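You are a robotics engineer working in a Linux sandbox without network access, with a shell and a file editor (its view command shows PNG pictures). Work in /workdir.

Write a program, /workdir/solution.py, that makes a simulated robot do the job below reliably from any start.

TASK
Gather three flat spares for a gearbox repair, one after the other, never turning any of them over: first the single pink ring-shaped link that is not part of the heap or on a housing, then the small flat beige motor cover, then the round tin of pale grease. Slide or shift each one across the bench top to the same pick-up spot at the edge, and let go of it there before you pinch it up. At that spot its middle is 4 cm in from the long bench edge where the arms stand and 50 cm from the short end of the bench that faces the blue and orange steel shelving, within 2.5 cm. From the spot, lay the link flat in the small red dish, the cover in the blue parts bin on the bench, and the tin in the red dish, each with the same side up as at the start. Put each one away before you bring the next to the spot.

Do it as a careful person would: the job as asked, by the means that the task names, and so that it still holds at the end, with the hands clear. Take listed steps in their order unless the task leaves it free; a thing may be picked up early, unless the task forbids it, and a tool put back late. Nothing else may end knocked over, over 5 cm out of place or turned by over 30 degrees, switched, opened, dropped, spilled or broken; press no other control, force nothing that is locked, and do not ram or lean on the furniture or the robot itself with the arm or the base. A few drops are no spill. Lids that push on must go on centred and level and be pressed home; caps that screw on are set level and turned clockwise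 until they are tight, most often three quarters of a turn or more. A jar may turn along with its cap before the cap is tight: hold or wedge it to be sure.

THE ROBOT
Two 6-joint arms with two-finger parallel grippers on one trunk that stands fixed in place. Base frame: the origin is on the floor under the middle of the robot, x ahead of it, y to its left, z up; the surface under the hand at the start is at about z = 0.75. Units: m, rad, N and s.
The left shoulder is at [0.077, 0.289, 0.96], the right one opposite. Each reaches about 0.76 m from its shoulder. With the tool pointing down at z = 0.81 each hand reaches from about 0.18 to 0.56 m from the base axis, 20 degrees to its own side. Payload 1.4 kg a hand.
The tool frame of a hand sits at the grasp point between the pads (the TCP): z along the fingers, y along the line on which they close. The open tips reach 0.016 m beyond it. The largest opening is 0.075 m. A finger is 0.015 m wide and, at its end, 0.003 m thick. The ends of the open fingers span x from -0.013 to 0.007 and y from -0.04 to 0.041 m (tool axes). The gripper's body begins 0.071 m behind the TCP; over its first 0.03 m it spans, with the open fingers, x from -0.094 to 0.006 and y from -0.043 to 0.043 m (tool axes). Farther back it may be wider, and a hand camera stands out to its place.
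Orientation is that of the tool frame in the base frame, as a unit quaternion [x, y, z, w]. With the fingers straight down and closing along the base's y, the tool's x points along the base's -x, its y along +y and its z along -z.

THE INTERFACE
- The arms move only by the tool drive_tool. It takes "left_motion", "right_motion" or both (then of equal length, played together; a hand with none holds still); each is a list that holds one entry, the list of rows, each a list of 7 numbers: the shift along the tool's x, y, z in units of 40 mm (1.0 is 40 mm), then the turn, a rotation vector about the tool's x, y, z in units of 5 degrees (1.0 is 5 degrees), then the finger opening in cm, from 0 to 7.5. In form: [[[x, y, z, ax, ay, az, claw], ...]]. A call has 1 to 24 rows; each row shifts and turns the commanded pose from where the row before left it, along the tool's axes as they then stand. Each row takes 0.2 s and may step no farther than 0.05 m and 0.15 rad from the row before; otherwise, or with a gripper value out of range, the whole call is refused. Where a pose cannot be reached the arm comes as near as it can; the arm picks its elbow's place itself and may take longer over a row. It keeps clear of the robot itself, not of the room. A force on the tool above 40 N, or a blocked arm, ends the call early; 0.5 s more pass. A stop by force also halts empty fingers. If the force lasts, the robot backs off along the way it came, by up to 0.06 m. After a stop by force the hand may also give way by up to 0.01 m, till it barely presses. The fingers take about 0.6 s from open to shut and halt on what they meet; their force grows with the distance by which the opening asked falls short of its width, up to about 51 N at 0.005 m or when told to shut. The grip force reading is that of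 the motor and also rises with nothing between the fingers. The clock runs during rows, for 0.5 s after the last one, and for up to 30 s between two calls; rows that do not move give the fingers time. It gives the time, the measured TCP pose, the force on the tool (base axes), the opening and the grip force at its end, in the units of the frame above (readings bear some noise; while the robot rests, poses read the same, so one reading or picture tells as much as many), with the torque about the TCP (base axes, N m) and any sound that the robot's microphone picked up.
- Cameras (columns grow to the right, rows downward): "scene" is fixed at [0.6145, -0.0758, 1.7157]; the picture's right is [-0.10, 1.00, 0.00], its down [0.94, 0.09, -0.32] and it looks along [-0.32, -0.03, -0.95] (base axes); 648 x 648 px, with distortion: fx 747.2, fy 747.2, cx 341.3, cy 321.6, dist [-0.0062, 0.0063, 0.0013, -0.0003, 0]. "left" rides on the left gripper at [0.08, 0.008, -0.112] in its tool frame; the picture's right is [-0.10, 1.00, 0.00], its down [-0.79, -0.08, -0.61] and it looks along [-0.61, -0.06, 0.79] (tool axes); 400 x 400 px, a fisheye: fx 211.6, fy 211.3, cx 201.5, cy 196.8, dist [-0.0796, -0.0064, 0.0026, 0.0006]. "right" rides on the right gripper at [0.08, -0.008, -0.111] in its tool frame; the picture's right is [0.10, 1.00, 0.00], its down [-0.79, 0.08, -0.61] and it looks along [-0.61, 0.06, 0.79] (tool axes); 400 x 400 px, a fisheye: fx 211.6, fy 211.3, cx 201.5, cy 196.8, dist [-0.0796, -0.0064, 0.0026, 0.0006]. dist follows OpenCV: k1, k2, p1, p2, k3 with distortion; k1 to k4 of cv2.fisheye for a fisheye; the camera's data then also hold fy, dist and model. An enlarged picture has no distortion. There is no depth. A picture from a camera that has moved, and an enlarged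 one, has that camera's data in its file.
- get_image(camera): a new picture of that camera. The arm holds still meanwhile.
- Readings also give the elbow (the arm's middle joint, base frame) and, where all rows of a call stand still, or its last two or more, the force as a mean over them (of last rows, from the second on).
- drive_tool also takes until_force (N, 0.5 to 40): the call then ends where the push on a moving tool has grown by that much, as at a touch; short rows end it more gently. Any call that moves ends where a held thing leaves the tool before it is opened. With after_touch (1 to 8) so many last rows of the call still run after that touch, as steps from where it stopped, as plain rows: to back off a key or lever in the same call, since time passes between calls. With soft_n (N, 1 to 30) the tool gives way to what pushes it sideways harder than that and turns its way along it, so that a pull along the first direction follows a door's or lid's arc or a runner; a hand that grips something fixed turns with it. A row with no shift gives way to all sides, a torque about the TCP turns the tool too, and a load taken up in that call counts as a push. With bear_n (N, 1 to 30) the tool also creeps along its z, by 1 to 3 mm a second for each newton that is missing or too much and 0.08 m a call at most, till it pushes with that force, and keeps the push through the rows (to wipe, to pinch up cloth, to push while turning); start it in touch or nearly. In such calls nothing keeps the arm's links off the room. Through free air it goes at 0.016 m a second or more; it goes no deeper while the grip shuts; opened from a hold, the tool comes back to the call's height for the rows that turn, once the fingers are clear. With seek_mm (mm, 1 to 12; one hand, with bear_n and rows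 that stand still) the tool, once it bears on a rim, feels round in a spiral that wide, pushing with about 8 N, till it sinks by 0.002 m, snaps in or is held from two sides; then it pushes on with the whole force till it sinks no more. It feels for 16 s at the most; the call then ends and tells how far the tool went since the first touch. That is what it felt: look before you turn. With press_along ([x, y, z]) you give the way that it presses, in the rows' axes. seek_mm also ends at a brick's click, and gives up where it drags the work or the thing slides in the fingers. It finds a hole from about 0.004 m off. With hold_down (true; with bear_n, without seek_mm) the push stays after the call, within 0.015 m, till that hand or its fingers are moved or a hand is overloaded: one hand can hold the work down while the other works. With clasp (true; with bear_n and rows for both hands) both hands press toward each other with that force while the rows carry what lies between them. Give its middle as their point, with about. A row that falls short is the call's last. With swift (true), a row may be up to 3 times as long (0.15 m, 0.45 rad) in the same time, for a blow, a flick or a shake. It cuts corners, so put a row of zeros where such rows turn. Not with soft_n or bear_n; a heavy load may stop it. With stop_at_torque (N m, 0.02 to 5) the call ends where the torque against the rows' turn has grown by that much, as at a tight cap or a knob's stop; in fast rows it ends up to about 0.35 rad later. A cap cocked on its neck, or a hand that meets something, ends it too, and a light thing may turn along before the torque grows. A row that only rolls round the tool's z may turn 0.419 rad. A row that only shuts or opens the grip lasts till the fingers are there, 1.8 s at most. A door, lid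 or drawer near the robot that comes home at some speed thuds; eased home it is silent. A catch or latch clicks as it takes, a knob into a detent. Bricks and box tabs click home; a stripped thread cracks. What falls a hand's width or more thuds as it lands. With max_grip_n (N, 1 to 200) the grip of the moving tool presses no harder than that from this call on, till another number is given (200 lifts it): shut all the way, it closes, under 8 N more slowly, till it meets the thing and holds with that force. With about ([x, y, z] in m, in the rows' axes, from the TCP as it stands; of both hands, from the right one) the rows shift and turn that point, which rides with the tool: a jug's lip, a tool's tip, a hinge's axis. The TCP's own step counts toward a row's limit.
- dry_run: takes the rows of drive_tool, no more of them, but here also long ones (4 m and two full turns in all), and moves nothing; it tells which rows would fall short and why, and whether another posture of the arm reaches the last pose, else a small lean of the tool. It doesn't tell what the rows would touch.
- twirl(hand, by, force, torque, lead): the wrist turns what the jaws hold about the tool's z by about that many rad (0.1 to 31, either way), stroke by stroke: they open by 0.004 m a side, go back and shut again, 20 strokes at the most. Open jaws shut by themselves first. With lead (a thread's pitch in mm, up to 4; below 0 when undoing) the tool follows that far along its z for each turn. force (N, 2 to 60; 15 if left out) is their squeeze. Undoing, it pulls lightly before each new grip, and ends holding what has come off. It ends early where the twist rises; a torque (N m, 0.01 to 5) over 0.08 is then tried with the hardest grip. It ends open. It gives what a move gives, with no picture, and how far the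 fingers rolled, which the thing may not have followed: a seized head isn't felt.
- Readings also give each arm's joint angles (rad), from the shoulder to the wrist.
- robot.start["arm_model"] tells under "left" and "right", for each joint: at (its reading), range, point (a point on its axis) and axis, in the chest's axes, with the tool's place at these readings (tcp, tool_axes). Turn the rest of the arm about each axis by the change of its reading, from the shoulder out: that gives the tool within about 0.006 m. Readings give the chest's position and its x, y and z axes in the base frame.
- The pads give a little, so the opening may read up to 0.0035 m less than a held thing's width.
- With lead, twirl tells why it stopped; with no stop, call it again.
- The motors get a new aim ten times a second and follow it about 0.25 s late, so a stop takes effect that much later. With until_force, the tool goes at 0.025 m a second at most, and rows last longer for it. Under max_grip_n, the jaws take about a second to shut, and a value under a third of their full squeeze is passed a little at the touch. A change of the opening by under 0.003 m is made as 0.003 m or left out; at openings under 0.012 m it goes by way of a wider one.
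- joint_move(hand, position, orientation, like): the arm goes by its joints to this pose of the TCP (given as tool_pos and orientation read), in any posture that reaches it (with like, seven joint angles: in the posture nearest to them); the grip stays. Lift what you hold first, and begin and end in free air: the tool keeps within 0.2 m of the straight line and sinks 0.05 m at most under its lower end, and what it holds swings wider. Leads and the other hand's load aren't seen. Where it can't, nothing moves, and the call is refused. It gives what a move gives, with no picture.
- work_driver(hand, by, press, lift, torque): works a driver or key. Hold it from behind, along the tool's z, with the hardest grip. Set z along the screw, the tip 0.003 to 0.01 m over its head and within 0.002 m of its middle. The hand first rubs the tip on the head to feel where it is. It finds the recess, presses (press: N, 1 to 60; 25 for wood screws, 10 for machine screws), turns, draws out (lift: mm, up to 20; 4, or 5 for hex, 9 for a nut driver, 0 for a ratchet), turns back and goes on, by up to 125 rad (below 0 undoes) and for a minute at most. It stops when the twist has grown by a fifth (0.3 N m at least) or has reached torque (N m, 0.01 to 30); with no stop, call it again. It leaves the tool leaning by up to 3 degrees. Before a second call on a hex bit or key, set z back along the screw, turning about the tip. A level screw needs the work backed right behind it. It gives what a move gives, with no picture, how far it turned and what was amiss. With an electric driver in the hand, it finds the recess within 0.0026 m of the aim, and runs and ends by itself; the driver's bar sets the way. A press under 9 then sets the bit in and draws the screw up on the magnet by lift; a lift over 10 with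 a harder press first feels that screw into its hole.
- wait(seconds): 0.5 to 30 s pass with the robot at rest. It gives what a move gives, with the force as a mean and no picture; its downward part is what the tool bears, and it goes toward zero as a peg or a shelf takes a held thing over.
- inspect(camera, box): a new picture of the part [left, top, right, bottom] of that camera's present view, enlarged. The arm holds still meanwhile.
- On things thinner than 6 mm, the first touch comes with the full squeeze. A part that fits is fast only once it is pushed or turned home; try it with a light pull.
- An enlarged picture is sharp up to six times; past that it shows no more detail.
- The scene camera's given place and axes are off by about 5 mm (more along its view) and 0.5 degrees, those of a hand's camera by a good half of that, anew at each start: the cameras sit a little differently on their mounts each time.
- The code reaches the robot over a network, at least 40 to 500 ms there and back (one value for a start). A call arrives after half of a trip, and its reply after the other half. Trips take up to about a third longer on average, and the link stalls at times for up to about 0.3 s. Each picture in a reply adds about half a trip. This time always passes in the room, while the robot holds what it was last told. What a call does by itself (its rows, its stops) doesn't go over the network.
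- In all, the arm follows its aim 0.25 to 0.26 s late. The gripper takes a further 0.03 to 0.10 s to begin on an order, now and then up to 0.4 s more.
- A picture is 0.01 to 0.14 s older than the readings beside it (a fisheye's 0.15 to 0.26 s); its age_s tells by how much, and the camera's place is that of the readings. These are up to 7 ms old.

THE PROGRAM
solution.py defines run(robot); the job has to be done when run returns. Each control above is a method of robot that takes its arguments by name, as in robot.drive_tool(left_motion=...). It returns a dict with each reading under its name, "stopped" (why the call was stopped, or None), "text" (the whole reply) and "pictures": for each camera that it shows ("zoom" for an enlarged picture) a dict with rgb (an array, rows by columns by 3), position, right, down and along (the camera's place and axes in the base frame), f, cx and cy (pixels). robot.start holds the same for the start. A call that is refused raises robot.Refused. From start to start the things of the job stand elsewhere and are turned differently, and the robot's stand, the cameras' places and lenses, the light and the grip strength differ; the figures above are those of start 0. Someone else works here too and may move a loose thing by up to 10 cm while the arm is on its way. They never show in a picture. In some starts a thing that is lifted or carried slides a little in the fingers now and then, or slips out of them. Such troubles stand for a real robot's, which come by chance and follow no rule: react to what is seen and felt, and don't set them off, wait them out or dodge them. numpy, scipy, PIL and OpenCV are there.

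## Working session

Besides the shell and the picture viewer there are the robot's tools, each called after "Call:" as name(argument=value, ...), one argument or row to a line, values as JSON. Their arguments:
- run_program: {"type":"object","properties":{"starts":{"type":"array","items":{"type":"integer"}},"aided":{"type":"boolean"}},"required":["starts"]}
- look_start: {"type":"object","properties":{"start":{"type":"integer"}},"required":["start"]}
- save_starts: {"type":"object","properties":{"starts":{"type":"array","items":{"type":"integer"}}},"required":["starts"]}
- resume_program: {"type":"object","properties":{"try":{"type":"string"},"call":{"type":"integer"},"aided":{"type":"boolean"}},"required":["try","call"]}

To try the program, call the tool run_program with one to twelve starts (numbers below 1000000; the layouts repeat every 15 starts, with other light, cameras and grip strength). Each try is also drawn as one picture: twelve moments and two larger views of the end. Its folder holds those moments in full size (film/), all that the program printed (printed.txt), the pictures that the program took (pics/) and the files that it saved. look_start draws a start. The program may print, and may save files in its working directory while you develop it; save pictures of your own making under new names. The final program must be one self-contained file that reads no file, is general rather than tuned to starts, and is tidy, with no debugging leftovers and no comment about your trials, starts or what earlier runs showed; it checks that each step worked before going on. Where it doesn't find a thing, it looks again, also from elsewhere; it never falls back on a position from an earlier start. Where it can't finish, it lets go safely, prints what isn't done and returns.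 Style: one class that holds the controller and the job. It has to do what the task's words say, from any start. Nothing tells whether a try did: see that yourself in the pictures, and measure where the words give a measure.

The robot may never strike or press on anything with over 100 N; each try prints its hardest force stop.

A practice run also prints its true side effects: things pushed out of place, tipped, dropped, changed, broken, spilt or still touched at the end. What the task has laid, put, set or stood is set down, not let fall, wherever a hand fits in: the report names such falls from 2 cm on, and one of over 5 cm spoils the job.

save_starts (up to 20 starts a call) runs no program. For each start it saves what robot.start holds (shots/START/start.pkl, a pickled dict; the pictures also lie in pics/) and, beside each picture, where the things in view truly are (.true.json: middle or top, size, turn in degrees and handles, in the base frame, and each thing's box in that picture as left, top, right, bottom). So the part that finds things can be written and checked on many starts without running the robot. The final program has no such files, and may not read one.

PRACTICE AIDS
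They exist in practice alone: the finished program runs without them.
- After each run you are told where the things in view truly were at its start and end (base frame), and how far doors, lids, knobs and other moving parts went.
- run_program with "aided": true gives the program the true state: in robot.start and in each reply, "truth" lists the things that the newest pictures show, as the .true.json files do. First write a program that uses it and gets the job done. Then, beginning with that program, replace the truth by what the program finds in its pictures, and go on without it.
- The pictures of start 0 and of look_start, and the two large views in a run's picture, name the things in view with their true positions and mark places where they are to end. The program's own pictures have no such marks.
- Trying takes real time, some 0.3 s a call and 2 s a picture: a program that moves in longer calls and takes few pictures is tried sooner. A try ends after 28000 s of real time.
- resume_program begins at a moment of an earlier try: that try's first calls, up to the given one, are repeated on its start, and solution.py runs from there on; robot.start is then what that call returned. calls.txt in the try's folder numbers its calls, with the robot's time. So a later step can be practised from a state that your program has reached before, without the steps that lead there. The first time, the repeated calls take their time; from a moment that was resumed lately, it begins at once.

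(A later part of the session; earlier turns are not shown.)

```bash
cd /workdir && cat p3_job.py
```

```text
# ---------------------------------------------------------------- the controller and the job

class SpareGatherer:
    """Drives both arms through the job. A step that fails raises RuntimeError."""

    def __init__(self, robot):
        self.robot = robot
        self.readings = robot.start
        self.places = {}
        self.set_down = set()
        self.failed_grips = []
        self.edge = None
        self.spot = None
        self.arms = {hand: SimpleNamespace(
            shape=arm_shape(robot.start["arm_model"][hand], robot.start["chest position"]),
            command=self.tool(hand), opening=FULL_OPENING, parked=False, unsure=False,
            shift=np.zeros(3), turn=np.eye(3), mount=np.zeros(3)) for hand in SIDES}

    # ------------------------------------------------------------ the job

    def run(self):
        gathered = set()
        try:
            self.prepare()
            for name, container in ORDER:
                self.gather(name, container)
                gathered.add(name)
        except Exception as trouble:
            print(f"Cannot go on: {trouble}.")
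        self.withdraw()
        for name, container in ORDER:
            done = name in gathered and self.is_in(name, container)
            print(f"The {name} {'lies' if done else 'is NOT put away'} in the {container}.")

    def prepare(self):
        """Map the bench, calibrate both hands against the map and find the pick-up spot."""
        self.withdraw()
        first_views = [self.survey()[0], *self.calibrate("left"), *self.calibrate("right")]
        self.edge = self.search("the long edge", find_long_edge, first_views)
        corner = self.search("the short end", lambda views: find_corner(views, self.edge), [])
        inward, along = edge_axes(self.edge)
        self.spot = np.r_[corner + SPOT_FROM_EDGE * inward + SPOT_FROM_END * along, BENCH_Z]

    def gather(self, name, container):
        """Put one spare away by way of the spot; after a mishap, go on from wherever it lies."""
        slid, self.failed_grips = False, []
        for steps_left in range(STEPS_PER_SPARE, -1, -1):
            try:
                self.withdraw()
                self.locate({name, container} | THINGS.keys() - self.places.keys())
                if self.is_in(name, container):
                    return
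                self.set_down.discard(name)
                if steps_left and slid and distance(self.places[name], self.spot) < SPOT_TOLERANCE:
                    self.put_away(name, container)
                elif steps_left:
                    slid = self.slide_to_spot(name, container)
            except RuntimeError as trouble:
                print(f"Trouble with the {name}: {trouble}.")
                slid = False
        raise RuntimeError(f"the {name} did not get into the {container}")

    def is_in(self, name, container):
        return name in self.places and container_at(self.places[name], self.places) == container

    def slide_to_spot(self, name, container):
        """Slide a spare over the bench to the spot and let go of it; tells whether its turn was under control."""
        grip = self.hover_over(name, lambda: self.plan_slide(name, container))
        self.pinch(name, grip)
        hand, arm, (bend, end) = grip.hand, self.arms[grip.hand], grip.path
        end = poses_over(self.spot, end[3:4], end[4], grip.held)[0]
        poses = [*between(grip.pose, bend, 0.016), *between(bend, end, 0.016)]
        floor = self.pose(hand)[2] - arm.shift[2]
        self.move(hand, [raised(self.pose(hand), -0.001)])
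        for count, pose in enumerate(poses + [end] * 4, 1 - len(poses)):
            self.drag(hand, pose, floor + arm.shift[2])
            self.places[name] = at_height(under_hand(self.pose(hand), grip.held), BENCH_Z)
            self.check_hold(name, grip)
            if count % 5 == 0:
                self.aligned_view(hand, carried=name)
            if count >= 0 and distance(self.pose(hand), end) < 0.003:
                break
        if not grip.hooks:
            self.release(hand, SLIDE_PLAY)
        return grip.opening == THINGS[name].opening

    def put_away(self, name, container):
        """Pinch a spare up from the spot and set it down in its container."""
        grip = self.hover_over(name, lambda: self.plan_transfer(name, container, self.places[name], {}))
        if distance(self.places[name], self.spot) > SPOT_TOLERANCE + 0.004:
            raise RuntimeError("it is no longer at the spot")
        hand = grip.hand
        self.pinch(name, grip)
        try:
            goal = self.bring_over(name, container, grip)
            self.land(hand, goal)
            self.check_hold(name, grip)
        except RuntimeError:
            if self.holds(name, grip):
                self.carry(name, grip, raised(grip.pose, CARRY_ROOM))
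            raise
        self.places[name] = under_hand(self.pose(hand), grip.held)
        self.release(hand, RELEASE_PLAY)
        self.set_down.add(name)
        self.move(hand, [at_height(self.aim(hand), BENCH_Z + THINGS[container].height + HOVER)])
        self.note(self.aligned_view(hand, carried=name), name)

    def bring_over(self, name, container, grip):
        """Carry a spare over its container, as the cameras see it from there; gives the pose for setting down."""
        for _ in range(4):
            goal, before = self.plan_release(name, container, grip).pose, dict(self.places)
            self.carry(name, grip, raised(goal, THINGS[container].height + CARRY_ROOM - FLOOR_THICKNESS))
            view, seen = self.look_round(grip.hand, carried=name)
            if container not in {*seen, *view.landmarks}:
                raise RuntimeError(f"the {container} is not under the hand")
            if not has_moved(container, before[container], self.places[container], 0.003):
                return goal
        raise RuntimeError(f"the {container} does not stay in its place")

    def hover_over(self, name, plan):
        """Hover over a spare with a grip that fits what the cameras see from there, and give that grip."""
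        for _ in range(4):
            grip = plan()
            if grip is None:
                raise RuntimeError("no hand can get at it")
            before = dict(self.places)
            self.travel(grip.hand, raised(grip.pose, HOVER), grip.opening)
            if not (self.note(self.look_round(grip.hand)[0], name) or grip.blind):
                self.failed_grips.append(grip)
                raise RuntimeError("the hand's camera does not see it")
            if not any(has_moved(other, place, self.places[other], 0.006) for other, place in before.items()):
                grip.pose = pinch_pose(name, self.places[name], *grip.pose[3:])
                return grip
        raise RuntimeError("things do not stay in their places")

    def pinch(self, name, grip):
        """Lower the open fingers round a spare, check by the hand's camera where it lies, and shut them on it."""
        hand, thing = grip.hand, THINGS[name]
        self.failed_grips.append(grip)
        self.land(hand, self.plan_approach(name, grip), feel=False)
        for leeway in (1, 1, 1.3, 1.6):
            self.land(hand, grip.pose, feel=thing.tip_height == 0)
            if thing.tip_height == 0:
                self.calibrate_by_touch(hand, grip.pose[2])
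            before = self.places[name]
            there = grip.blind or grip.hooks or self.note(self.hand_view(hand), name)
            if not there or has_moved(name, before, self.places[name], 0.009):
                raise RuntimeError("it is not between the fingers")
            grip.pose = pinch_pose(name, self.places[name], *grip.pose[3:])
            miss = in_hand(self.pose(hand), grip.pose)[:2]
            if np.all(np.abs(miss) < leeway * np.array(thing.leeway)):
                self.set_opening(hand, 0, max_grip_n=thing.grip)
                self.check_hold(name, grip)
                grip.held[0] += miss[0]
                self.failed_grips.pop()
                return
            self.move(hand, [raised(self.pose(hand), 0.022)], step=0.01)
        raise RuntimeError("the fingers do not come down round it")

    def carry(self, name, grip, goal):
        """Carry a spare to a pose, no higher than the things on the way ask for."""
        hand = grip.hand
        try:
            self.move(hand, self.plan_carry(name, grip, goal), step=0.016, rest=1)
            self.check_hold(name, grip)
        finally:
            self.places[name] = at_height(under_hand(self.pose(hand), grip.held), BENCH_Z)

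    def holds(self, name, grip):
        return grip.hooks or THINGS[name].size[1] - 0.006 < self.gap(grip.hand) < grip.opening - 0.007

    def check_hold(self, name, grip):
        if not self.holds(name, grip):
            raise RuntimeError("the fingers do not hold it")

    def release(self, hand, play):
        """Ease the push off, open the fingers by some play and lift them; the joints' lag turns round on the way up.

        Fingers that then cannot open further are wedged in a container: they go back down and open less.
        """
        gap = self.gap(hand)
        for opening in (gap + play, gap + play / 2):
            pose, lag = self.pose(hand), np.clip(self.lag(hand), -FREE_LAG, FREE_LAG)
            self.move(hand, [pose])
            self.set_opening(hand, opening)
            self.move(hand, [raised(pose - lag / 2, up) for up in (0.003, HOVER)], step=0.01)
            self.set_opening(hand, opening + 0.012)
            if self.gap(hand) > self.arms[hand].opening - 0.004:
                return
            self.lower(hand, pose, feel=True)
        raise RuntimeError(f"the {hand} hand's fingers are wedged")

    def withdraw(self):
        """Set down whatever a hand still holds, and park both arms."""
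        for hand, arm in self.arms.items():
            try:
                if arm.opening == 0 and self.gap(hand) > 0.005:
                    self.lower(hand, at_height(self.pose(hand), BENCH_Z), feel=True)
                    self.release(hand, RELEASE_PLAY)
                self.park(hand)
            except (RuntimeError, self.robot.Refused) as trouble:
                print(f"The {hand} hand could not withdraw: {trouble}.")

    # ------------------------------------------------------------ planning

    def others(self, name):
        return {other: place for other, place in self.places.items() if other != name}

    def risks(self, hand, poses, name, gap, held=None, rise=HOVER):
        """For each pose, a cost for coming near other things, the robot's plate or the arm's limits."""
        arm = self.arms[hand]
        costs = strain(arm, poses, rise)
        able = costs < 2 * RISK_LIMIT
        if able.any():
            points = outline(poses[able], name, gap, held)
            room = room_for(poses[able], points, self.others(name))
            plate = prism_distance(points[..., 0] - arm.shift[0] - PLATE_FRONT, points[..., 2] - PLATE_TOP).min(axis=1)
            costs[able] += shortfall(room, 0.012, 0.005) + shortfall(room, 0.03, 0.04) + shortfall(plate, 0.024, 0.005)
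        return np.where(able, costs, np.inf)

    def grips(self, name, place, sliding=False):
        """The ways to take hold of a spare, the best first; for sliding, they need not be square to its sides."""
        thing, grips = THINGS[name], []
        for skew in SLIGHT_SKEWS if sliding and name != "tin" else (0,):
            turns = YAWS if name == "tin" else (skew, skew + np.pi)
            grips += self.rate_grips(name, place, thing.opening, turns, thing.leans, 10 * skew ** 2)
        if sliding and thing.rescue and distance(place, self.spot) > 0.03:
            grips += self.rate_grips(name, place, *thing.rescue, RESCUE_COST)
        return sorted(grips, key=lambda grip: grip.cost)

    def rate_grips(self, name, place, opening, turns, leans, base_cost):
        """The feasible grips of either hand at each turn and lean; failed ones and blind ones cost more."""
        thing = THINGS[name]
        yaws = wrap(place[3] + place[4] * thing.twist + np.array(turns))
        poses = np.array([pinch_pose(name, place, yaw, lean) for yaw in yaws for lean in leans])
        blinds = room_for(poses, at_poses(poses, SIGHT_LINE), self.others(name)) < 0.003
        for hand in SIDES:
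            risks = self.risks(hand, poses, name, opening)
            costs = base_cost + risks + BLIND_COST * blinds + thing.lean_cost * poses[:, 4] ** 2
            for failed in self.failed_grips:
                if failed.hand == hand and failed.opening == opening:
                    costs += 1.5 * (np.linalg.norm(wrap(poses - failed.pose) * [10, 10, 0, 1, 2], axis=1) < 0.4)
            for pose, risk, blind, cost in zip(poses, risks, blinds, costs):
                if risk < RISK_LIMIT:
                    yield SimpleNamespace(hand=hand, pose=pose, held=in_hand(pose, place), opening=opening,
                                          hooks=opening == 0, blind=blind, cost=cost)

    def plan_approach(self, name, grip):
        """The pose just over a spare to come down to; aside, if the fingers might land on something next to it."""
        thing = THINGS[name]
        shifts = np.vstack([by * heading(YAWS) for by in (0, 0.006, 0.012)])
        poses = raised(grip.pose, thing.height - thing.tip_height + 0.008) + np.pad(shifts, ((0, 0), (0, 3)))
        room = room_for(poses, outline(poses, name, grip.opening, None), self.others(name))
        return poses[np.argmin(shortfall(room, 0.015, 0.005) + 20 * np.hypot(*shifts.T))]

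    def plan_release(self, name, container, grip):
        """The best pose for setting a held spare down in a container, leaving room for the spares to come."""
        box, place, thing = THINGS[container], self.places[container], THINGS[name]
        slack = (np.array(box.foot) - thing.size[1]) / 2 - WALL_THICKNESS
        grid = [(x * slack[0], y * slack[1], FLOOR_THICKNESS)
                for x in np.linspace(-0.9, 0.9, 17) for y in np.linspace(-0.8, 0.8, 7)]
        poses = poses_over(put(np.array(grid), place), wrap(place[3] + YAWS), grip.pose[4], grip.held)
        gap = thing.size[1] + RELEASE_PLAY
        costs = self.risks(grip.hand, poses, name, gap, grip.held, box.height + HOVER)
        good = costs <= costs.min() + RISK_LIMIT
        poses, costs = poses[good], costs[good]
        costs += shortfall(room_for(poses, outline(poses, name, gap, None), {container: place}), 0.005, 0.001)
        for later, home in ORDER[ORDER.index((name, container)) + 1:]:
            if home == container:
                offset = (box.foot[0] - THINGS[later].size[0]) / 2 - WALL_THICKNESS - 0.005
                ends = put(np.array([[offset, 0, FLOOR_THICKNESS], [-offset, 0, FLOOR_THICKNESS]]), place)
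                foot = load_outline(poses, name, grip.held)
                room = np.maximum(*[room_for(poses, foot, {later: np.r_[end, 0, 1]}) for end in ends])
                costs += shortfall(room, 0.012, 0.005)
        return SimpleNamespace(pose=poses[costs.argmin()], cost=costs.min())
< truncated lines 277-347 >
...           poses[:, 2] = z
            room = room_for(poses, outline(poses, name, THINGS[name].size[1], grip.held), self.others(name))
            needed = np.where(room < CARRY_ROOM - 0.004, np.maximum(needed, z + 0.004), needed)
        steps = np.arange(len(poses))
        poses[:, 2] = (needed - 0.012 * np.maximum(np.abs(steps[:, None] - steps) - 1, 0)).max(axis=1)
        return np.vstack([poses, goal])

    # ------------------------------------------------------------ looking

    def survey(self, carried=None):
        """Look at the bench from above and note what has moved; gives the view and the things in sight."""
        view = make_view(self.robot.get_image(camera="scene")["pictures"]["scene"])
        seen = set()
        for name in THINGS:
            for blob in self.candidates(view, name)[:3] if name != carried else ():
                if self.still_there(view, name, blob, 0.002) or self.note(self.close_up(view, name, blob.place), name):
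                    seen.add(name)
                    break
        return view, seen

    def close_up(self, view, name, place):
        """An enlarged scene view of a thing and some bench top round it."""
        container = container_at(place, self.places)
        if container and not THINGS[name].hollow:
            name, place = container, self.places[container]
        box = box_round(view, place[:3], 0.7 * THINGS[name].size[0] + 0.04)
        return make_view(self.robot.inspect(camera="scene", box=box)["pictures"]["zoom"])

    def candidates(self, view, name):
        """The blobs that may be a thing; those in easy reach and near its last place come first."""
        blobs = [blob for blob in find(view, name, self.places)
                 if all(overlap(view, other, place, blob) < blob.overlap for other, place in self.others(name).items())]
        for blob in blobs:
            reach = min(distance(blob.place, arm.shape.base) for arm in self.arms.values()) - THINGS[name].size[0] / 2
            away = distance(blob.place, self.places[name]) if name in self.places else abs(blob.place[1]) - 0.18
            blob.score = blob.overlap - 2 * max(reach - 0.53, 0) - 2 * max(away - 0.13, 0)
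        return sorted((blob for blob in blobs if blob.score > 0.45), key=lambda blob: -blob.score)

    def still_there(self, view, name, blob, slack):
        """Whether a blob shows a thing at the place that is known."""
        if name not in self.places:
            return False
        return (not has_moved(name, blob.place, self.places[name], slack)
                or overlap(view, name, self.places[name], blob) > blob.overlap - 0.03)

    def note(self, view, name, slack=0.0):
        """Whether a thing surely shows in a view; its place is taken from there unless it is within the slack."""
        for blob in self.candidates(view, name):
            if slack and self.still_there(view, name, blob, slack):
                return True
            if blob.overlap > SURE_OVERLAP and blob.overlap + blob.share > SURE_SUM:
                self.update(name, blob.place)
                return True
        return False

    def update(self, name, place):
        """Give a thing a new place; a container takes along what lies in it."""
        for other in self.others(name):
            if self.is_in(other, name):
                old = self.places[name]
                yaw = old[3] + wrap(2 * (place[3] - old[3])) / 2
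                self.places[other] = under_hand(np.r_[place[:3], yaw], in_hand(old, self.places[other]))
        self.places[name] = place

    def locate(self, names):
        """Find things from above, or else with the hands' cameras; what was set down may lie hidden."""
        missing = names - self.set_down - self.survey()[1]
        if missing:
            missing -= self.survey()[1]
        views = self.hand_views()
        while missing and (view := next(views, None)):
            missing = {other for other in missing if not self.note(view, other)}
        if missing:
            raise RuntimeError(f"the {' and the '.join(missing)} cannot be seen")

    def search(self, what, finder, views):
        """Add views from the hands until a finder gives a part of the bench."""
        more_views = self.hand_views()
        while not views or (found := finder(views)) is None:
            views.append(next(more_views, None))
            if views[-1] is None:
                raise RuntimeError(f"{what} of the bench is not in sight")
        return found

    def look_round(self, hand, carried=None):
        """Note what has moved, from above and from a hand; gives the hand's view and the things in sight."""
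        seen = self.survey(carried)[1]
        view = self.aligned_view(hand, carried)
        for name, place in self.others(carried).items():
            near = distance(place, view.position) < THINGS[name].size[0] / 2 + 0.15
            if name not in seen and near and self.note(view, name, 0.004):
                seen.add(name)
        return view, seen

    def hand_views(self):
        """Views of the bench from several poses of either hand."""
        for hand in sorted(SIDES, key=SIDES.get):
            for pose in (OVERVIEW_POSE, *LOOK_POSES):
                self.travel(hand, self.mirrored(hand, pose), FULL_OPENING)
                yield self.aligned_view(hand)

    def hand_view(self, hand):
        """A hand camera's view, set into the map by the readings and the calibration."""
        arm = self.arms[hand]
        view = make_view(self.robot.get_image(camera=hand)["pictures"][hand])
        position, axes = self.tool(hand)
        view.position += axes @ arm.mount
        tip = position + axes @ TIP_IN_TOOL
        hide(view, tip + finger_points(self.gap(hand) + 0.004) @ (axes @ HAND_TO_TOOL).T)
        move_view(view, tip, arm.shift, arm.turn)
        return view

    def aligned_view(self, hand, carried=None, error=FINE_ERROR):
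        """A hand camera's view fitted to the map by landmarks; the hand's calibration is corrected by that fit."""
        arm, view, pivot = self.arms[hand], self.hand_view(hand), self.pose(hand)[:3]
        places = {name: place for name, place in self.others(carried).items()
                  if THINGS[name].hollow or not container_at(place, self.places)}
        shift, turn, view.landmarks = fit_camera(view, pivot, places, self.edge, error)
        move_view(view, pivot, shift, turn)
        arm.shift, arm.turn = arm.shift + shift, turn @ arm.turn
        return view

    def calibrate(self, hand):
        """Find how a hand's camera sits and how far its readings are from the map; gives two fitted views."""
        arm, views = self.arms[hand], []
        for pose in LOOK_POSES:
            self.travel(hand, self.mirrored(hand, pose), FULL_OPENING)
            if not arm.mount.any():
                self.measure_mount(hand)
            before = arm.shift, arm.turn
            view = self.aligned_view(hand, error=FINE_ERROR if views else RAW_ERROR)
            if len(view.landmarks) >= 3:
                views.append(view)
            else:
                arm.shift, arm.turn = before
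            if len(views) == 2:
                return views
        if not views:
            raise RuntimeError(f"the {hand} hand's camera cannot be fitted to the bench")
        return views

    def measure_mount(self, hand):
        """Find from the fingertips in its picture how far a hand's camera is from its stated position."""
        position, axes = self.tool(hand)
        view = make_view(self.robot.get_image(camera=hand)["pictures"][hand])
        box = box_round(view, position + axes @ TIP_CORNER_IN_TOOL, 0.05)
        view = make_view(self.robot.inspect(camera=hand, box=box)["pictures"]["zoom"])
        camera = camera_from_fingertips(view, axes, self.gap(hand))
        stated = (view.position - position) @ axes
        if camera is not None and np.linalg.norm(camera - stated) < 0.015:
            self.arms[hand].mount = camera - stated

    def calibrate_by_touch(self, hand, z):
        """With the fingertips on the bench at a known height, correct their distance from the hand's camera."""
        arm = self.arms[hand]
        sight = arm.turn @ self.tool(hand)[1] @ SIGHT_IN_TOOL
        further = (z - self.pose(hand)[2]) / sight[2]
        arm.shift, arm.mount = arm.shift + further * sight, arm.mount - further / 2 * SIGHT_IN_TOOL

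    # ------------------------------------------------------------ moving

    @staticmethod
    def mirrored(hand, pose):
        return pose * [1, SIDES[hand], 1, SIDES[hand], 1]

    def tool(self, hand):
        """The position and the axes of a tool as they are read."""
        return (np.array(self.readings[f"{hand}_tool_pos"], float),
                Rotation.from_quat(self.readings[f"{hand}_orientation"]).as_matrix())

    def gap(self, hand):
        return self.readings[f"{hand}_finger_gap"]

    def in_map(self, hand, position, axes):
        arm = self.arms[hand]
        yaw, pitch, _ = Rotation.from_matrix(arm.turn @ axes @ HAND_TO_TOOL).as_euler("ZYX")
        return np.r_[position + axes @ TIP_IN_TOOL + arm.shift, yaw, -pitch]

    def pose(self, hand):
        """Where a hand is."""
        return self.in_map(hand, *self.tool(hand))

    def aim(self, hand):
        """Where a hand is told to be."""
        return self.in_map(hand, *self.arms[hand].command)

    def rows_to(self, hand, pose):
        """The rows that take a hand's command to a pose."""
        arm = self.arms[hand]
        position, axes = arm.command
        new_axes = arm.turn.T @ hand_axes(pose) @ HAND_TO_TOOL
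        arm.command = (pose[:3] - arm.shift - new_axes @ TIP_IN_TOOL, new_axes)
        shift, turn = arm.command[0] - position, Rotation.from_matrix(axes.T @ new_axes).as_rotvec()
        count = int(max(np.linalg.norm(shift) / MAX_SHIFT, np.linalg.norm(turn) / MAX_TURN)) + 1
        turns = Rotation.from_rotvec(np.outer(np.arange(count) / count, turn)).as_matrix()
        return [[*(shift / count @ axes @ so_far / 0.04), *(np.degrees(turn / count) / 5)] for so_far in turns]

    def drive(self, hand, rows, **options):
        """Play rows; where they are cut short or out of reach, the command is only roughly known after that."""
        arm = self.arms[hand]
        arm.parked = False
        for first in range(0, len(rows), MAX_ROWS):
            motion = [[float(value) for value in (*row, arm.opening * 100)] for row in rows[first:first + MAX_ROWS]]
            self.readings = self.robot.drive_tool(**{f"{hand}_motion": [motion]}, **options)
            if self.readings["stopped"] or any("out of reach" in key for key in self.readings):
                arm.command, arm.unsure = self.tool(hand), True
                break
        if reason := self.readings["stopped"]:
            self.readings = self.robot.wait(seconds=1)
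            raise RuntimeError(f"the {hand} hand stopped ({reason})")

    def move(self, hand, goals, step=0.03, rest=0):
        """Send a hand through poses in straight lines, at a step a row."""
        rows = [row for goal in goals for pose in between(self.aim(hand), goal, step)
                for row in self.rows_to(hand, pose)]
        self.drive(hand, rows + [[0] * 6] * rest)

    def set_opening(self, hand, opening, **options):
        self.arms[hand].opening = min(opening, FULL_OPENING)
        self.drive(hand, [[0] * 6] * 2, **options)

    def travel(self, hand, goal, opening):
        """Go to a pose with the other arm parked, by way of a height that clears all things."""
        self.park(next(other for other in SIDES if other != hand))
        self.fly(hand, goal, opening)

    def park(self, hand):
        """Take a hand out of the way; a command that is only roughly known is set anew there."""
        arm = self.arms[hand]
        if not arm.parked:
            self.fly(hand, self.mirrored(hand, PARK_POSE), FULL_OPENING)
        if arm.unsure:
            position, axes = arm.command
            self.readings = self.robot.joint_move(
                hand=hand, position=position.tolist(), orientation=Rotation.from_matrix(axes).as_quat().tolist(),
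                like=list(self.readings[f"{hand}_joint angles"]))
        arm.parked, arm.unsure = True, False

    def fly(self, hand, goal, opening):
        aim = self.aim(hand)
        if aim[2] < TRAVEL_Z - 0.005:
            self.move(hand, [at_height(aim, max(aim[2], BENCH_Z + HOVER)), aloft(aim)], step=0.02)
        self.arms[hand].opening = opening
        self.move(hand, [aloft(goal), goal], rest=1)

    def lag(self, hand):
        """How far a hand's aim is ahead of it."""
        return self.aim(hand) - self.pose(hand)

    def drag(self, hand, goal, floor):
        """Go one step over the bench, aiming lower if the hand floats and higher if it rubs too hard."""
        lag = self.lag(hand)
        rubbing = np.hypot(*lag[:2]) - FREE_LAG[0]
        if rubbing > 0.025:
            raise RuntimeError(f"the {hand} hand is held up")
        floating = max(self.pose(hand)[2] - floor - 0.0005, 0) if rubbing < 0.002 else 0
        rise = np.clip(0.25 * rubbing, -0.0005, 0.003) - floating
        z = np.clip(self.aim(hand)[2] + rise, floor - 0.008, floor + 0.008)
        self.move(hand, [np.r_[goal[:2] + np.clip(lag[:2], -FREE_LAG[:2], FREE_LAG[:2]), z, goal[3:]]], step=0.01)

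    def lower(self, hand, goal, feel=False):
        """Lower a hand to a pose within a narrowing funnel; with feel, go on until it meets something.

        The aim is corrected step by step, as the soft joints lag. Gives the height over the pose at the end.
        """
        stalled = False
        for _ in range(40):
            pose, lag = self.pose(hand), self.lag(hand)
            height = pose[2] - goal[2]
            touches = stalled and -lag[2] > (TOUCH_LAG if height < LANDING_SLACK else BLOCKED_LAG)
            if touches or (height < 0.002 and not feel):
                return height
            if height < -0.015:
                break
            centred = distance(pose, goal) < 0.003 + 0.12 * height or height < 0.004
            down = np.clip(height / 3, 0.003, 0.003 if stalled else 0.012) if centred else 0.001
            aside = np.clip(lag[:2] + 0.6 * (goal - pose)[:2], -MAX_LAG, MAX_LAG)
            self.move(hand, [np.r_[pose[:2] + aside, pose[2] + lag[2] - down, goal[3:]]], step=0.004)
            stalled = centred and pose[2] - self.pose(hand)[2] < 0.4 * down or lag[2] < -MAX_LAG
        raise RuntimeError(f"the {hand} hand does not meet the surface")

    def land(self, hand, goal, feel=True):
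        """Lower a hand onto a pose, check that nothing holds it up, and ease the push off."""
        if self.lower(hand, goal, feel) > LANDING_SLACK:
            raise RuntimeError(f"the {hand} hand is held up")
        if self.lag(hand)[2] < -TOUCH_LAG:
            self.move(hand, [at_height(self.aim(hand), self.pose(hand)[2] - 0.003)])


def run(robot):
    SpareGatherer(robot).run()
```

```bash
cd /workdir && sed -n 272,352p p3_job.py
```

```text
                ends = put(np.array([[offset, 0, FLOOR_THICKNESS], [-offset, 0, FLOOR_THICKNESS]]), place)
                foot = load_outline(poses, name, grip.held)
                room = np.maximum(*[room_for(poses, foot, {later: np.r_[end, 0, 1]}) for end in ends])
                costs += shortfall(room, 0.012, 0.005)
        return SimpleNamespace(pose=poses[costs.argmin()], cost=costs.min())

    def plan_transfer(self, name, container, place, release_costs):
        """The best grip for taking a spare from a place to its container, or None; release_costs is a memo."""
        best = None
        for grip in self.grips(name, place):
            if best and grip.cost >= best.cost:
                break
            key = (grip.hand, grip.pose[4], round(grip.held[0], 4))
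            if key not in release_costs:
                release_costs[key] = self.plan_release(name, container, grip).cost
            grip.cost += release_costs[key]
            if best is None or grip.cost < best.cost:
                best = grip
        return best

    def plan_slide(self, name, container):
        """The best grip, with its path, for sliding a spare to the spot so that it can be put away from there."""
        place, release_costs = self.places[name], {}
        transfers = [self.plan_transfer(name, container, np.r_[self.spot, place[3] + turn, place[4]], release_costs)
                     for turn in YAWS]
        later = np.array([transfer.cost if transfer else np.inf for transfer in transfers])
        options = []
        for grip in self.grips(name, place, sliding=True):
            ends = poses_over(self.spot, grip.pose[3] + YAWS, grip.pose[4], grip.held)
            risks = self.risks(grip.hand, ends, name, grip.opening, grip.held)
            costs = grip.cost + risks + later + 0.2 * np.abs(YAWS)
            options += [(cost, grip, end) for cost, end, risk in zip(costs, ends, risks) if risk < RISK_LIMIT]
        best = None
        for cost, grip, end in sorted(options, key=lambda option: option[0])[:30]:
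            if best and cost >= best.cost - 0.5:
                break
            gap = max(grip.opening - SLIDE_PLAY, 0)
            path_cost, path = self.plan_path(
                grip.pose, end, lambda poses: self.risks(grip.hand, poses, name, gap, grip.held))
            if best is None or cost + path_cost < best.cost:
                best = SimpleNamespace(**{**vars(grip), "cost": cost + path_cost, "path": path})
        return best

    def plan_path(self, start, end, risks_at):
        """The best way over the bench from one pose to another by one bend: its cost, the bend and the end."""
        inward = edge_axes(self.edge)[0]
        aside = heading(np.arctan2(end[0] - start[0], start[1] - end[1]))
        best = (np.inf, None)
        for share, detour in itertools.product((0.5, 0.1, 0.9), DETOURS):
            for turned in (share, 0, 1):
                bend = start + (end - start) * [share, share, share, turned, 0] + np.r_[detour * aside, 0, 0, 0]
                poses = np.vstack([between(start, bend, 0.012), between(bend, end, 0.012)])
                risks = risks_at(poses) + shortfall((poses[:, :2] - self.edge[0, :2]) @ inward, 0.034, 0.005)
                cost = risks.max() + 0.1 * risks.sum() + 0.012 * len(poses)
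                if best[1] is None or cost < best[0] - 0.05:
                    best = (cost, np.array([bend, end]))
            if best[0] < 0.5:
                break
        return best

    def plan_carry(self, name, grip, goal):
        """Poses that bring a spare to a pose, low and over bare bench, rising only over what is in the way."""
        start = self.pose(grip.hand)
        start = np.r_[start[:2], max(start[2], grip.pose[2] + CARRY_ROOM), start[3], goal[4]]
        bystanders = {other: place for other, place in self.others(name).items()
                      if container_at(place, self.places) != dict(ORDER)[name]}

        def risks_at(poses):
            shadow = load_outline(poses, name, grip.held) * [1, 1, 0] + [0, 0, BENCH_Z]
            return strain(self.arms[grip.hand], poses, 0) + shortfall(room_for(poses, shadow, bystanders), 0.03, 0.02)

        bend, end = self.plan_path(start, at_height(goal, start[2]), risks_at)[1]
        poses = np.vstack([start, between(start, bend, 0.012), between(bend, end, 0.012)])
        needed = np.r_[poses[:-1, 2], goal[2]]
        for z in np.arange(start[2], TRAVEL_Z + 0.02, 0.004):
            poses[:, 2] = z
            room = room_for(poses, outline(poses, name, THINGS[name].size[1], grip.held), self.others(name))
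            needed = np.where(room < CARRY_ROOM - 0.004, np.maximum(needed, z + 0.004), needed)
        steps = np.arange(len(poses))
        poses[:, 2] = (needed - 0.012 * np.maximum(np.abs(steps[:, None] - steps) - 1, 0)).max(axis=1)
        return np.vstack([poses, goal])
```

```bash
cd /workdir && grep -n "|bin" runs/031_start183/dev.txt | cut -c1-220 | head -30; echo; grep -n "plan_slide\|!!" runs/031_start183/dev.txt | cut -c1-200; echo; cat exp_hook.py
```

```text
1:start  |link [313.0 -159.0 752.0] y-90 t0 |spot [250.0 -100.0] |cover [257.0 21.0 756.0] y-39 t0 |tin [289.0 94.0 760.0] y-31 t0 |dish [426.0 -50.0 762.0] y170 t0 |bin [484.0 -285.0 787.0] y-74 t0
89:    45 t88 r n20 [398.0 -113.4 811.1 -54 -27] lag [1.0 1.5 23.5] g0.0/40 F [-6 -1  9]   |bin [485.0 -285.0 787.0] y-74 t0
169:    98 t163 r n2 [340.1 -110.9 749.9 98 28] lag [5.1 1.2 -0.7] g0.0/38 F [ 6  1 -2]   |bin [471.0 -284.0 787.0] y-72 t0
170:    99 t164 r n2 [321.4 -110.0 750.1 95 28] lag [3.3 2.1 -0.0] g0.0/39 F [ 5  0 -3]   |bin [445.0 -283.0 787.0] y-72 t0
173:    101 t166 r n2 [310.6 -111.1 750.1 92 29] lag [5.7 0.9 0.3] g0.0/39 F [ 3  0 -3]   |bin [426.0 -283.0 787.0] y-70 t0
174:    102 t168 r n2 [296.8 -108.1 749.9 89 28] lag [9.3 1.7 0.5] g0.0/39 F [4 0 0]   |bin [405.0 -282.0 787.0] y-71 t0
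175:    103 t169 r n2 [275.0 -108.6 750.4 86 28] lag [3.7 1.2 0.4] g0.0/38 F [ 4  1 -2]   |bin [377.0 -281.0 787.0] y-70 t0
176:    104 t171 r n2 [265.3 -107.1 751.0 83 28] lag [5.6 1.2 1.5] g0.0/39 F [ 3  0 -1]   |bin [362.0 -280.0 787.0] y-70 t0
177:    105 t172 r n2 [250.0 -107.2 750.4 80 28] lag [7.0 0.1 1.2] g0.0/38 F [6 0 0]   |bin [338.0 -279.0 787.0] y-69 t0
242:    149 t235 r n2 [301.9 -207.2 751.6 64 -27] lag [2.0 5.2 3.9] g0.0/0 F [2 3 0]   |bin [340.0 -285.0 787.0] y-69 t0
245:    151 t237 r n1 [301.4 -202.2 750.4 64 -27] lag [1.6 8.3 4.3] g0.0/0 F [1 6 2]   |bin [341.0 -287.0 787.0] y-68 t0
246:    152 t238 r n1 [301.7 -204.0 750.2 64 -27] lag [1.4 8.4 3.7] g0.0/0 F [ 2  5 -1]   |bin [341.0 -288.0 787.0] y-68 t0
248:    153 t241 r n6 [302.4 -212.9 855.7 64 -0] lag [2.1 -0.5 0.7] g0.0/0 F [4 2 0]   |bin [343.0 -295.0 787.0] y-67 t0

48:   plan_slide left [313.0 -163.1 753.1 -74 34] cost 9.5 path [279.6 -139.1 753.1 -89 34] [246.3 -115.1 753.1 -104 34] (1.9s)
60:   plan_slide right [398.7 -115.1 753.1 111 34] cost 9.1 path [323.6 -110.5 753.1 96 34] [248.5 -105.9 753.1 81 34] (1.9s)
70:  !! hover_over the hand's camera does not see it
71:  !! slide_to_spot the hand's camera does not see it
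88:   plan_slide right [397.0 -114.9 752.6 -54 -28] cost 6.8 path [351.9 -155.1 752.6 -61 -28] [306.8 -195.3 752.6 -69 -28] (1.3s)
99:  !! pinch the right hand is held up
100:  !! slide_to_spot the right hand is held up
116:   plan_slide right [397.9 -114.8 752.6 109 28] cost 7.9 path [323.1 -110.9 752.6 94 28] [248.4 -106.9 752.6 79 28] (2.0s)
195:   plan_slide right [387.5 -123.1 752.6 139 -28] cost inf path [255.9 -138.0 752.6 71 -28] [302.6 -204.0 752.6 64 -28] (0.6s)
262:   plan_slide left [381.9 -124.8 753.1 -59 34] cost 10.8 path [314.7 -120.0 753.1 -74 34] [247.5 -115.2 753.1 -89 34] (2.0s)
320:   plan_slide right [244.8 -116.0 752.6 54 -28] cost 14.3 path [276.6 -161.1 752.6 84 -28] [308.4 -206.2 752.6 84 -28] (1.0s)
328:  !! hover_over the hand's camera does not see it
329:  !! slide_to_spot the hand's camera does not see it


def job(j):
    j.prepare(); home=j.spot.copy(); k=0; rng=np.random.default_rng(int(j.robot.start['pictures']['scene']['f']*10))
    def grips(name,place,sliding=False):
        if not sliding: return SpareGatherer.grips(j,name,place)
        G=list(j.rate_grips(name,place,0.0,YAWS,np.radians([lean]),0))
        for g in G: g.cost+=rng.uniform(0,3)
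        return sorted(G,key=lambda g:g.cost)
    j.grips=grips
    for lean in (34,-28,28,-28,34,-28):
        j.withdraw(); j.locate({'link'}); j.failed_grips=[]
        j.spot=home+[0.06*(k%2),-0.09*(k%2)+.0,0]; k+=1
        try: j.slide_to_spot('link','dish'); out='ok'
        except RuntimeError as e: out=str(e)[:60]
        j.withdraw(); j.locate({'link'})
        print(lean,out,f'{distance(j.places["link"],j.spot)*1000:.0f} tilt {TRUE["link"][4]:.0f}',end=' | ')
SpareGatherer.run=job
```

```bash
cd /workdir && cat p2_vision.py; ls runs/031_start183/pics | head
```

```text
# ---------------------------------------------------------------- pictures

def make_view(picture):
    """A picture with its lens, its pose and its colours measured against the bench top's."""
    view = SimpleNamespace(
        position=np.array(picture["position"], float),
        axes=Rotation.from_matrix(np.column_stack([picture[k] for k in ("right", "down", "along")])).as_matrix(),
        focal=np.array([picture["f"], picture.get("fy", picture["f"])], float),
        centre=np.array([picture["cx"], picture["cy"]], float) - 0.5,
        fisheye=picture.get("model") == "fisheye",
        dist=np.array(picture.get("dist", np.zeros(5)), float))
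    colour = np.log(np.asarray(picture["rgb"], np.float32) + 4)
    colour -= bench_colour(view, colour)
    view.red, view.blue = colour[..., 0] - colour[..., 1], colour[..., 2] - colour[..., 1]
    view.light, view.white = np.exp(colour.max(axis=2)), np.exp(colour.min(axis=2))
    view.tint = np.hypot(view.red, view.blue)
    view.dark = (view.tint < 0.22) & (view.light < 0.42)
    return view


def bench_colour(view, colour):
    """The typical logarithmic colour of the well-lit bench top in a picture."""
    rows, columns = np.mgrid[2:colour.shape[0]:5, 2:colour.shape[1]:5].reshape(2, -1)
    hits = on_level(view, np.c_[columns, rows], BENCH_Z)
    near = (hits[:, 0] > 0.2) & (hits[:, 0] < 0.75) & (np.abs(hits[:, 1]) < 0.5)
    samples = colour[rows, columns][near if near.sum() > 100 else slice(None)]
    white = np.zeros(3, np.float32)
    for spread in (0.38, 0.12):
        plain = samples[np.ptp(samples - white, axis=1) < spread]
        if len(plain) < 20:
            break
        white = np.median(plain[plain[:, 1] >= np.percentile(plain[:, 1], 60)], axis=0)
    return white


def project(view, points):
    """The pixels at which points of the map appear."""
    local = (np.atleast_2d(points) - view.position) @ view.axes
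    if view.fisheye:
        radius = np.hypot(local[:, 0], local[:, 1]) + 1e-12
        angle = np.arctan2(radius, local[:, 2])
        bent = angle * np.polyval([*view.dist[::-1], 1], angle ** 2)
        flat = local[:, :2] * (bent / radius)[:, None]
    else:
        flat = cv2.projectPoints(local, np.zeros(3), np.zeros(3), np.eye(3), view.dist)[0][:, 0]
    return flat * view.focal + view.centre


def rays(view, pixels):
    """Unit directions in the map through pixels."""
    if len(pixels) == 0:
        return np.zeros((0, 3))
    flat = (np.asarray(pixels, float) - view.centre) / view.focal
    if view.fisheye:
        angle = bent = np.hypot(flat[:, 0], flat[:, 1]) + 1e-12
        for _ in range(12):
            angle = bent / np.polyval([*view.dist[::-1], 1], np.minimum(angle, 1.6) ** 2)
        local = np.c_[flat * (np.sin(angle) / bent)[:, None], np.cos(angle)]
    else:
        local = np.c_[cv2.undistortPoints(flat[:, None], np.eye(3), view.dist)[:, 0], np.ones(len(flat))]
    return local / np.linalg.norm(local, axis=1, keepdims=True) @ view.axes.T


def on_level(view, pixels, z):
    """Where the rays through pixels meet a level; far off for those that do not."""
    directions = rays(view, pixels)
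    return view.position + directions * ((z - view.position[2]) / np.minimum(directions[:, 2], -1e-3))[:, None]


def move_view(view, pivot, shift, turn):
    view.position, view.axes = pivot + shift + turn @ (view.position - pivot), turn @ view.axes


def box_round(view, point, half):
    """The square part of a picture that shows what lies within a distance of a point."""
    limits = np.array(view.light.shape[::-1]) - 1
    reach = min(half * view.focal[0] / np.linalg.norm(point - view.position), limits.min() / 2)
    middle = np.clip(project(view, point)[0], reach, limits - reach)
    return [int(value) for value in (*(middle - reach), *(middle + reach))]


def sample(image, pixels, beyond):
    return ndimage.map_coordinates(image, [pixels[:, 1], pixels[:, 0]], order=1, cval=beyond, output=float)


def hull_of(corners, eye):
    """Those corners of a convex body that make its outline as seen from above, in order."""
    offsets = corners - eye
    return corners[cv2.convexHull(np.float32(offsets[:, :2] / offsets[:, 2:]), returnPoints=False)[:, 0]]


def miss_angles(corners, eye, directions):
    """By what angle each ray passes a convex body; below zero where it hits."""
    offsets = hull_of(corners, eye) - eye
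    normals = np.cross(offsets, np.roll(offsets, 1, axis=0))
    lengths = np.linalg.norm(normals, axis=1)
    normals = normals[lengths > 1e-9] / lengths[lengths > 1e-9, None]
    normals *= -np.sign(normals @ offsets.mean(axis=0))[:, None]
    return (directions @ normals.T).max(axis=1)


def contour_of(view, body, place):
    """Pixels round a convex body at a place, also beyond the picture."""
    hull = hull_of(put(body, place), view.position)
    border = np.linspace(hull, np.roll(hull, -1, axis=0), 4, endpoint=False, axis=1).reshape(-1, 3)
    return np.float32(np.clip(project(view, border), -2000, 2000))


def mask_of(view, contour):
    return cv2.fillPoly(np.zeros(view.light.shape, np.uint8), [np.int32(np.round(contour * 16))], 1, shift=4) > 0


def silhouette(view, body, place):
    return mask_of(view, contour_of(view, body, place))


def hide(view, points):
    """Keep the part of a picture that some points span from being taken for the bench top's edge."""
    view.white[mask_of(view, cv2.convexHull(np.float32(project(view, points)))[:, 0])] = np.nan


def colour_match(view, name, places):
    """An image that exceeds 1 where a pixel has the thing's colour."""
    red, blue = view.red, view.blue
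    if name == "bin":
        return np.where(blue > 0.1, blue - red, 0) / 0.4
    if name in ("dish", "link"):
        redness = np.where(blue > -0.5 * red - 0.05, red, 0)
        if name == "dish":
            return redness / 0.33
        match = redness / 0.18
        if "dish" in places:
            match[ndimage.binary_dilation(silhouette(view, THINGS["dish"].body, places["dish"]), np.ones((3, 3)))] = 0
            floor = silhouette(view, DISH_FLOOR, places["dish"]) & silhouette(view, DISH_MOUTH, places["dish"])
            floor &= red > 0.5
            if floor.any():
                match[floor] = (cv2.GaussianBlur(blue, (0, 0), 0.6)[floor] - np.median(blue[floor])) / 0.055
        return match
    yellowness = np.where((blue < 0.03 - red) & (view.light > 0.3), red - blue, 0)
    if name == "cover":
        on_blue = "bin" in places and silhouette(view, THINGS["bin"].body, places["bin"])
        return yellowness / np.where(on_blue, 0.14, 0.32)
    deep = cv2.dilate(cv2.erode(np.uint8(yellowness > 0.38), np.ones((3, 3))), np.ones((9, 9))) > 0
    return np.where(deep, 0, yellowness) / 0.14


def colour_blobs(view, name, places):
    """The patches of a thing's colour: each one's mask, and the part of its border that is in plain sight."""
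    match = np.float32(colour_match(view, name, places))
    labels, _ = ndimage.label(match > 1, np.ones((3, 3)))
    unclear = cv2.dilate(np.uint8(view.dark), np.ones((5, 5)), borderType=cv2.BORDER_CONSTANT, borderValue=1)
    for label, (rows, columns) in enumerate(ndimage.find_objects(labels), 1):
        if np.count_nonzero(labels[rows, columns] == label) < 20:
            continue
        window = np.s_[max(rows.start - 2, 0):rows.stop + 2, max(columns.start - 2, 0):columns.stop + 2]
        own = np.where(np.isin(labels[window], (0, label)), np.minimum(match[window], 2), 0)
        fine = cv2.resize(np.float32(own), None, fx=4, fy=4, interpolation=cv2.INTER_LINEAR) > 1
        contours = cv2.findContours(np.uint8(fine), cv2.RETR_EXTERNAL, cv2.CHAIN_APPROX_NONE)[0]
        if not contours:
            continue
        contour = max(contours, key=len)[:, 0]
        hull = cv2.convexHull(contour)[:, 0]
        on_hull = cv2.polylines(np.zeros(fine.shape, np.uint8), [hull], True, 1, 12)[contour[:, 1], contour[:, 0]] > 0
        hull, plain = [(points + 0.5) / 4 - 0.5 + [window[1].start, window[0].start]
                       for points in (hull, hull if name == "link" else contour[on_hull])]
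        if name not in ("link", "tin"):
            plain = plain[sample(unclear, plain, 1) < 0.5]
        if len(plain) >= 6:
            mask = mask_of(view, hull)
            yield SimpleNamespace(mask=mask, border=hull, plain=plain[::1 + len(plain) // 80],
                                  solidity=np.mean(match[mask] > 1))


def fit_place(view, name, guess, pixels):
    """The place near a guess at which a thing's outline runs through the pixels, and the misfit in pixels."""
    directions = rays(view, pixels)

    def place_for(change):
        return guess + [change[0], change[1], 0, change[2], 0]

    def misfit(change):
        angles = miss_angles(put(THINGS[name].body, place_for(change)), view.position, directions)
        return np.r_[angles * view.focal[0], change * [30, 30, 1]]

    fit = least_squares(misfit, np.zeros(3), loss="soft_l1", x_scale=[0.005, 0.005, 0.2], max_nfev=25)
    return place_for(fit.x * [1, 1, name != "tin"]), float(np.mean(np.abs(fit.fun[:-3])))


def overlap(view, name, place, blob):
    """How well a blob and a thing at a place cover each other, from 0 to 1, leaving out what is hidden."""
    expected = silhouette(view, THINGS[name].body, place)
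    seen = np.count_nonzero(expected & blob.mask)
    if seen < 0.4 * np.count_nonzero(expected):
        return 0.0
    return seen / np.count_nonzero(blob.mask | (expected & ~view.dark))


def container_at(point, places):
    """The name of the container that a point lies in, or None."""
    return next((name for name, place in places.items() if THINGS[name].hollow and lies_in(point, name, place)), None)


def find(view, name, places):
    """The blobs near the robot that may be a thing, each with the place that fits it best.

    overlap tells how well they cover each other, and share how much of the thing would be in sight there.
    """
    thing = THINGS[name]
    for blob in colour_blobs(view, name, places):
        flat = on_level(view, blob.border, BENCH_Z + thing.height)
        middle, sides, angle = cv2.minAreaRect(np.float32(flat[:, :2]))
        if not (0.15 < middle[0] < 0.8 and abs(middle[1]) < 0.5 and 0.6 < max(sides) / thing.size[0] < 1.7):
            continue
        if name == "link" and blob.solidity > 0.92:
            continue
        yaw = np.radians(angle + 90 * (sides[0] < sides[1]))
        turns = {"link": (0, np.pi), "tin": (0,)}.get(name, (0, np.pi / 2))
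        z = BENCH_Z + FLOOR_THICKNESS * bool(not thing.hollow and container_at(middle, places))
        fits = [fit_place(view, name, np.array([*middle, z, yaw + turn, side]), blob.plain)
                for turn in turns for side in ((1, -1) if name == "link" else (1,))]
        blob.place = min(fits, key=lambda fit: fit[1])[0]
        blob.overlap = overlap(view, name, blob.place, blob)
        contour = contour_of(view, thing.body, blob.place)
        blob.share = np.count_nonzero(mask_of(view, contour) & ~view.dark) / cv2.contourArea(contour)
        yield blob


def trace_edge(view, starts, way):
    """Pixels at which the bench top ends, going from each start along a way."""
    shares = np.linspace(0, 1, int(np.linalg.norm(way) / 0.0005))
    pixels = []
    for start in starts:
        path = project(view, np.c_[start + np.outer(shares, way), np.full(len(shares), BENCH_Z)])
        run = np.r_[0, np.cumsum(np.linalg.norm(np.diff(path, axis=0), axis=1))]
        path = np.stack([np.interp(np.arange(0, run[-1], 0.5), run, axis) for axis in path.T], axis=1)
        if len(path) < 40:
            continue
        white = np.where(sample(view.tint, path, 1) < 0.3, sample(view.white, path, np.nan), np.nan)
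        windows = np.lib.stride_tricks.sliding_window_view(white, 24)
        inner, outer = windows[:, :8].min(axis=1), windows[:, 13:].max(axis=1)
        drops = np.nonzero((inner > 0.6) & (outer < 0.84 * inner) & np.isfinite(windows).all(axis=1))[0]
        if len(drops):
            fall = windows[drops[0], 6:18]
            half = (fall[0] + fall.min()) / 2
            step = int(np.argmax(fall < half))
            past = (half - fall[step]) / max(fall[step - 1] - fall[step], 1e-6)
            index = drops[0] + 6 + step
            pixels.append(path[index] + past * (path[index - 1] - path[index]))
    return np.reshape(pixels, (-1, 2))


def in_line(along, across, max_slope, band):
    """The mask of the points on the straight line that most of them keep to; empty if these are few."""
    best = np.zeros(len(along), bool)
    for i, j in itertools.combinations(range(0, len(along), 1 + len(along) // 60), 2):
        if abs(along[j] - along[i]) > 0.04:
            slope = (across[j] - across[i]) / (along[j] - along[i])
            close = np.abs(across - across[i] - slope * (along - along[i])) < band
            if abs(slope) < max_slope and close.sum() > best.sum():
                best = close
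    return best & (best.sum() >= 8)


def long_edge_pixels(view, edge=None):
    """Pixels on the straight bench edge at which the arms stand; near that edge, once it is known."""
    pixels = trace_edge(view, [(0.42, y) for y in np.arange(-0.46, 0.5, 0.012)], np.array([-0.28, 0]))
    pixels = pixels[np.abs(on_level(view, pixels, PLATE_TOP)[:, 0] - PLATE_FRONT) > 0.012]
    if edge is not None:
        pixels = pixels[np.abs((on_level(view, pixels, BENCH_Z) - edge[0])[:, :2] @ edge_axes(edge)[0]) < 0.02]
    points = on_level(view, pixels, BENCH_Z)
    return pixels[in_line(points[:, 1], points[:, 0], 0.2, 0.003)]


def find_long_edge(views):
    """Two points of the bench edge at which the arms stand, or None."""
    points = np.vstack([on_level(view, long_edge_pixels(view), BENCH_Z) for view in views])
    points = points[in_line(points[:, 1], points[:, 0], 0.1, 0.004)]
    if len(points) < 40:
        return None
    line = np.polyfit(points[:, 1], points[:, 0], 1)
    return np.array([[np.polyval(line, y), y, BENCH_Z] for y in (-0.3, 0.3)])


def edge_axes(edge):
    """Unit directions into the bench and along its long edge, to the left."""
    along = (edge[1] - edge[0])[:2] / distance(edge[1], edge[0])
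    return np.array([along[1], -along[0]]), along


def find_corner(views, edge):
    """Where the long edge meets the short end on the robot's right, or None."""
    inward, along = edge_axes(edge)
    starts = [edge[0, :2] + inset * inward for inset in np.arange(0.02, 0.25, 0.008)]
    points = np.vstack([on_level(view, trace_edge(view, starts, -0.45 * along), BENCH_Z) for view in views])
    offsets = points[:, :2] - edge[0, :2]
    offsets = offsets[in_line(offsets @ inward, offsets @ along, 0.05, 0.006)]
    if len(offsets) < 18:
        return None
    return edge[0, :2] + along * np.mean(offsets @ along)


def borders_like(view, name, places):
    """The rays through the plain border of each blob that has about the colour and the size of a thing."""
    area = np.count_nonzero(silhouette(view, THINGS[name].body, places[name]))
    return [rays(view, blob.plain) for blob in colour_blobs(view, name, places)
            if 0.15 * area < np.count_nonzero(blob.mask) < 2.2 * area]


def fit_camera(view, pivot, places, edge, spread):
    """The shift and the turn about a pivot that make a view agree with the map, and the landmarks that agree.

    spread is the shift and the turn to be expected. Landmarks are matched anew as the fit gets finer.
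    """
    bodies = {name: put(THINGS[name].body, place) for name, place in places.items()}
    sights = {name: borders_like(view, name, places) for name in places}
    if edge is not None and len(pixels := long_edge_pixels(view, edge)):
        sights["edge"] = [rays(view, pixels)]

    def misses(change, name, directions):
        turn = Rotation.from_rotvec(change[3:]).as_matrix()
        eye = pivot + change[:3] + turn @ (view.position - pivot)
        if name in bodies:
            return miss_angles(bodies[name], eye, directions @ turn.T) * view.focal[0]
        normal = np.cross(*(edge - eye))
        return directions @ turn.T @ normal / np.linalg.norm(normal) * view.focal[0]

    def misfit(change, matches, scale):
        every = [misses(change, *match) / scale for match in matches.items()]
        damped = [np.sign(miss) * np.sqrt(np.log1p(miss ** 2) * 24 / max(len(miss), 30)) for miss in every]
        return np.concatenate([*damped, change / np.repeat(spread, 3)])

    change = np.zeros(6)
    for gate, scale in ((32, 8), (9, 3), (3, 1.2), (1, 0.7)):
        matches = {}
        for name, borders in sights.items():
            offsets = [np.percentile(np.abs(misses(change, name, border)), 35) for border in borders]
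            if min(offsets, default=gate) < gate:
                matches[name] = borders[np.argmin(offsets)]
        steps = np.repeat([0.005, 0.03], 3)
        change = least_squares(misfit, change, args=(matches, scale), x_scale=steps, max_nfev=20).x
    return change[:3], Rotation.from_rotvec(change[3:]).as_matrix(), list(matches)


def camera_from_fingertips(view, tool_axes, gap):
    """The hand camera's position in its tool frame, from the two fingertips in its picture, or None."""
    labels, _ = ndimage.label(cv2.morphologyEx(np.uint8(view.dark), cv2.MORPH_OPEN, np.ones((3, 3))))
    rows, columns = np.nonzero(np.isin(labels, labels[-1][labels[-1] > 0]))
    if len(rows) < 100:
        return None
    directions = rays(view, np.c_[columns, rows]) @ tool_axes
    pitch = np.arctan2(directions[:, 0], directions[:, 2])
    across = directions[:, 1] / np.hypot(directions[:, 0], directions[:, 2])
    tips = []
    for finger in (across < 0, across > 0):
        if finger.sum() < 50:
            return None
        end = finger & (pitch > pitch[finger].max() - 0.006)
        tips.append((pitch[finger].max(), across[end].mean()))
    (pitch_a, across_a), (pitch_b, across_b) = tips
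    if abs(pitch_a - pitch_b) > 0.015:
        return None
    reach, pitch = (gap + TIP_THICKNESS) / (across_b - across_a), (pitch_a + pitch_b) / 2
    return TIP_CORNER_IN_TOOL - reach * np.array([np.sin(pitch), (across_a + across_b) / 2, np.cos(pitch)])

000_left.json
000_left.png
000_right.json
000_right.png
000_scene.json
000_scene.png
004_scene.json
004_scene.png
005_zoom.json
005_zoom.png
```

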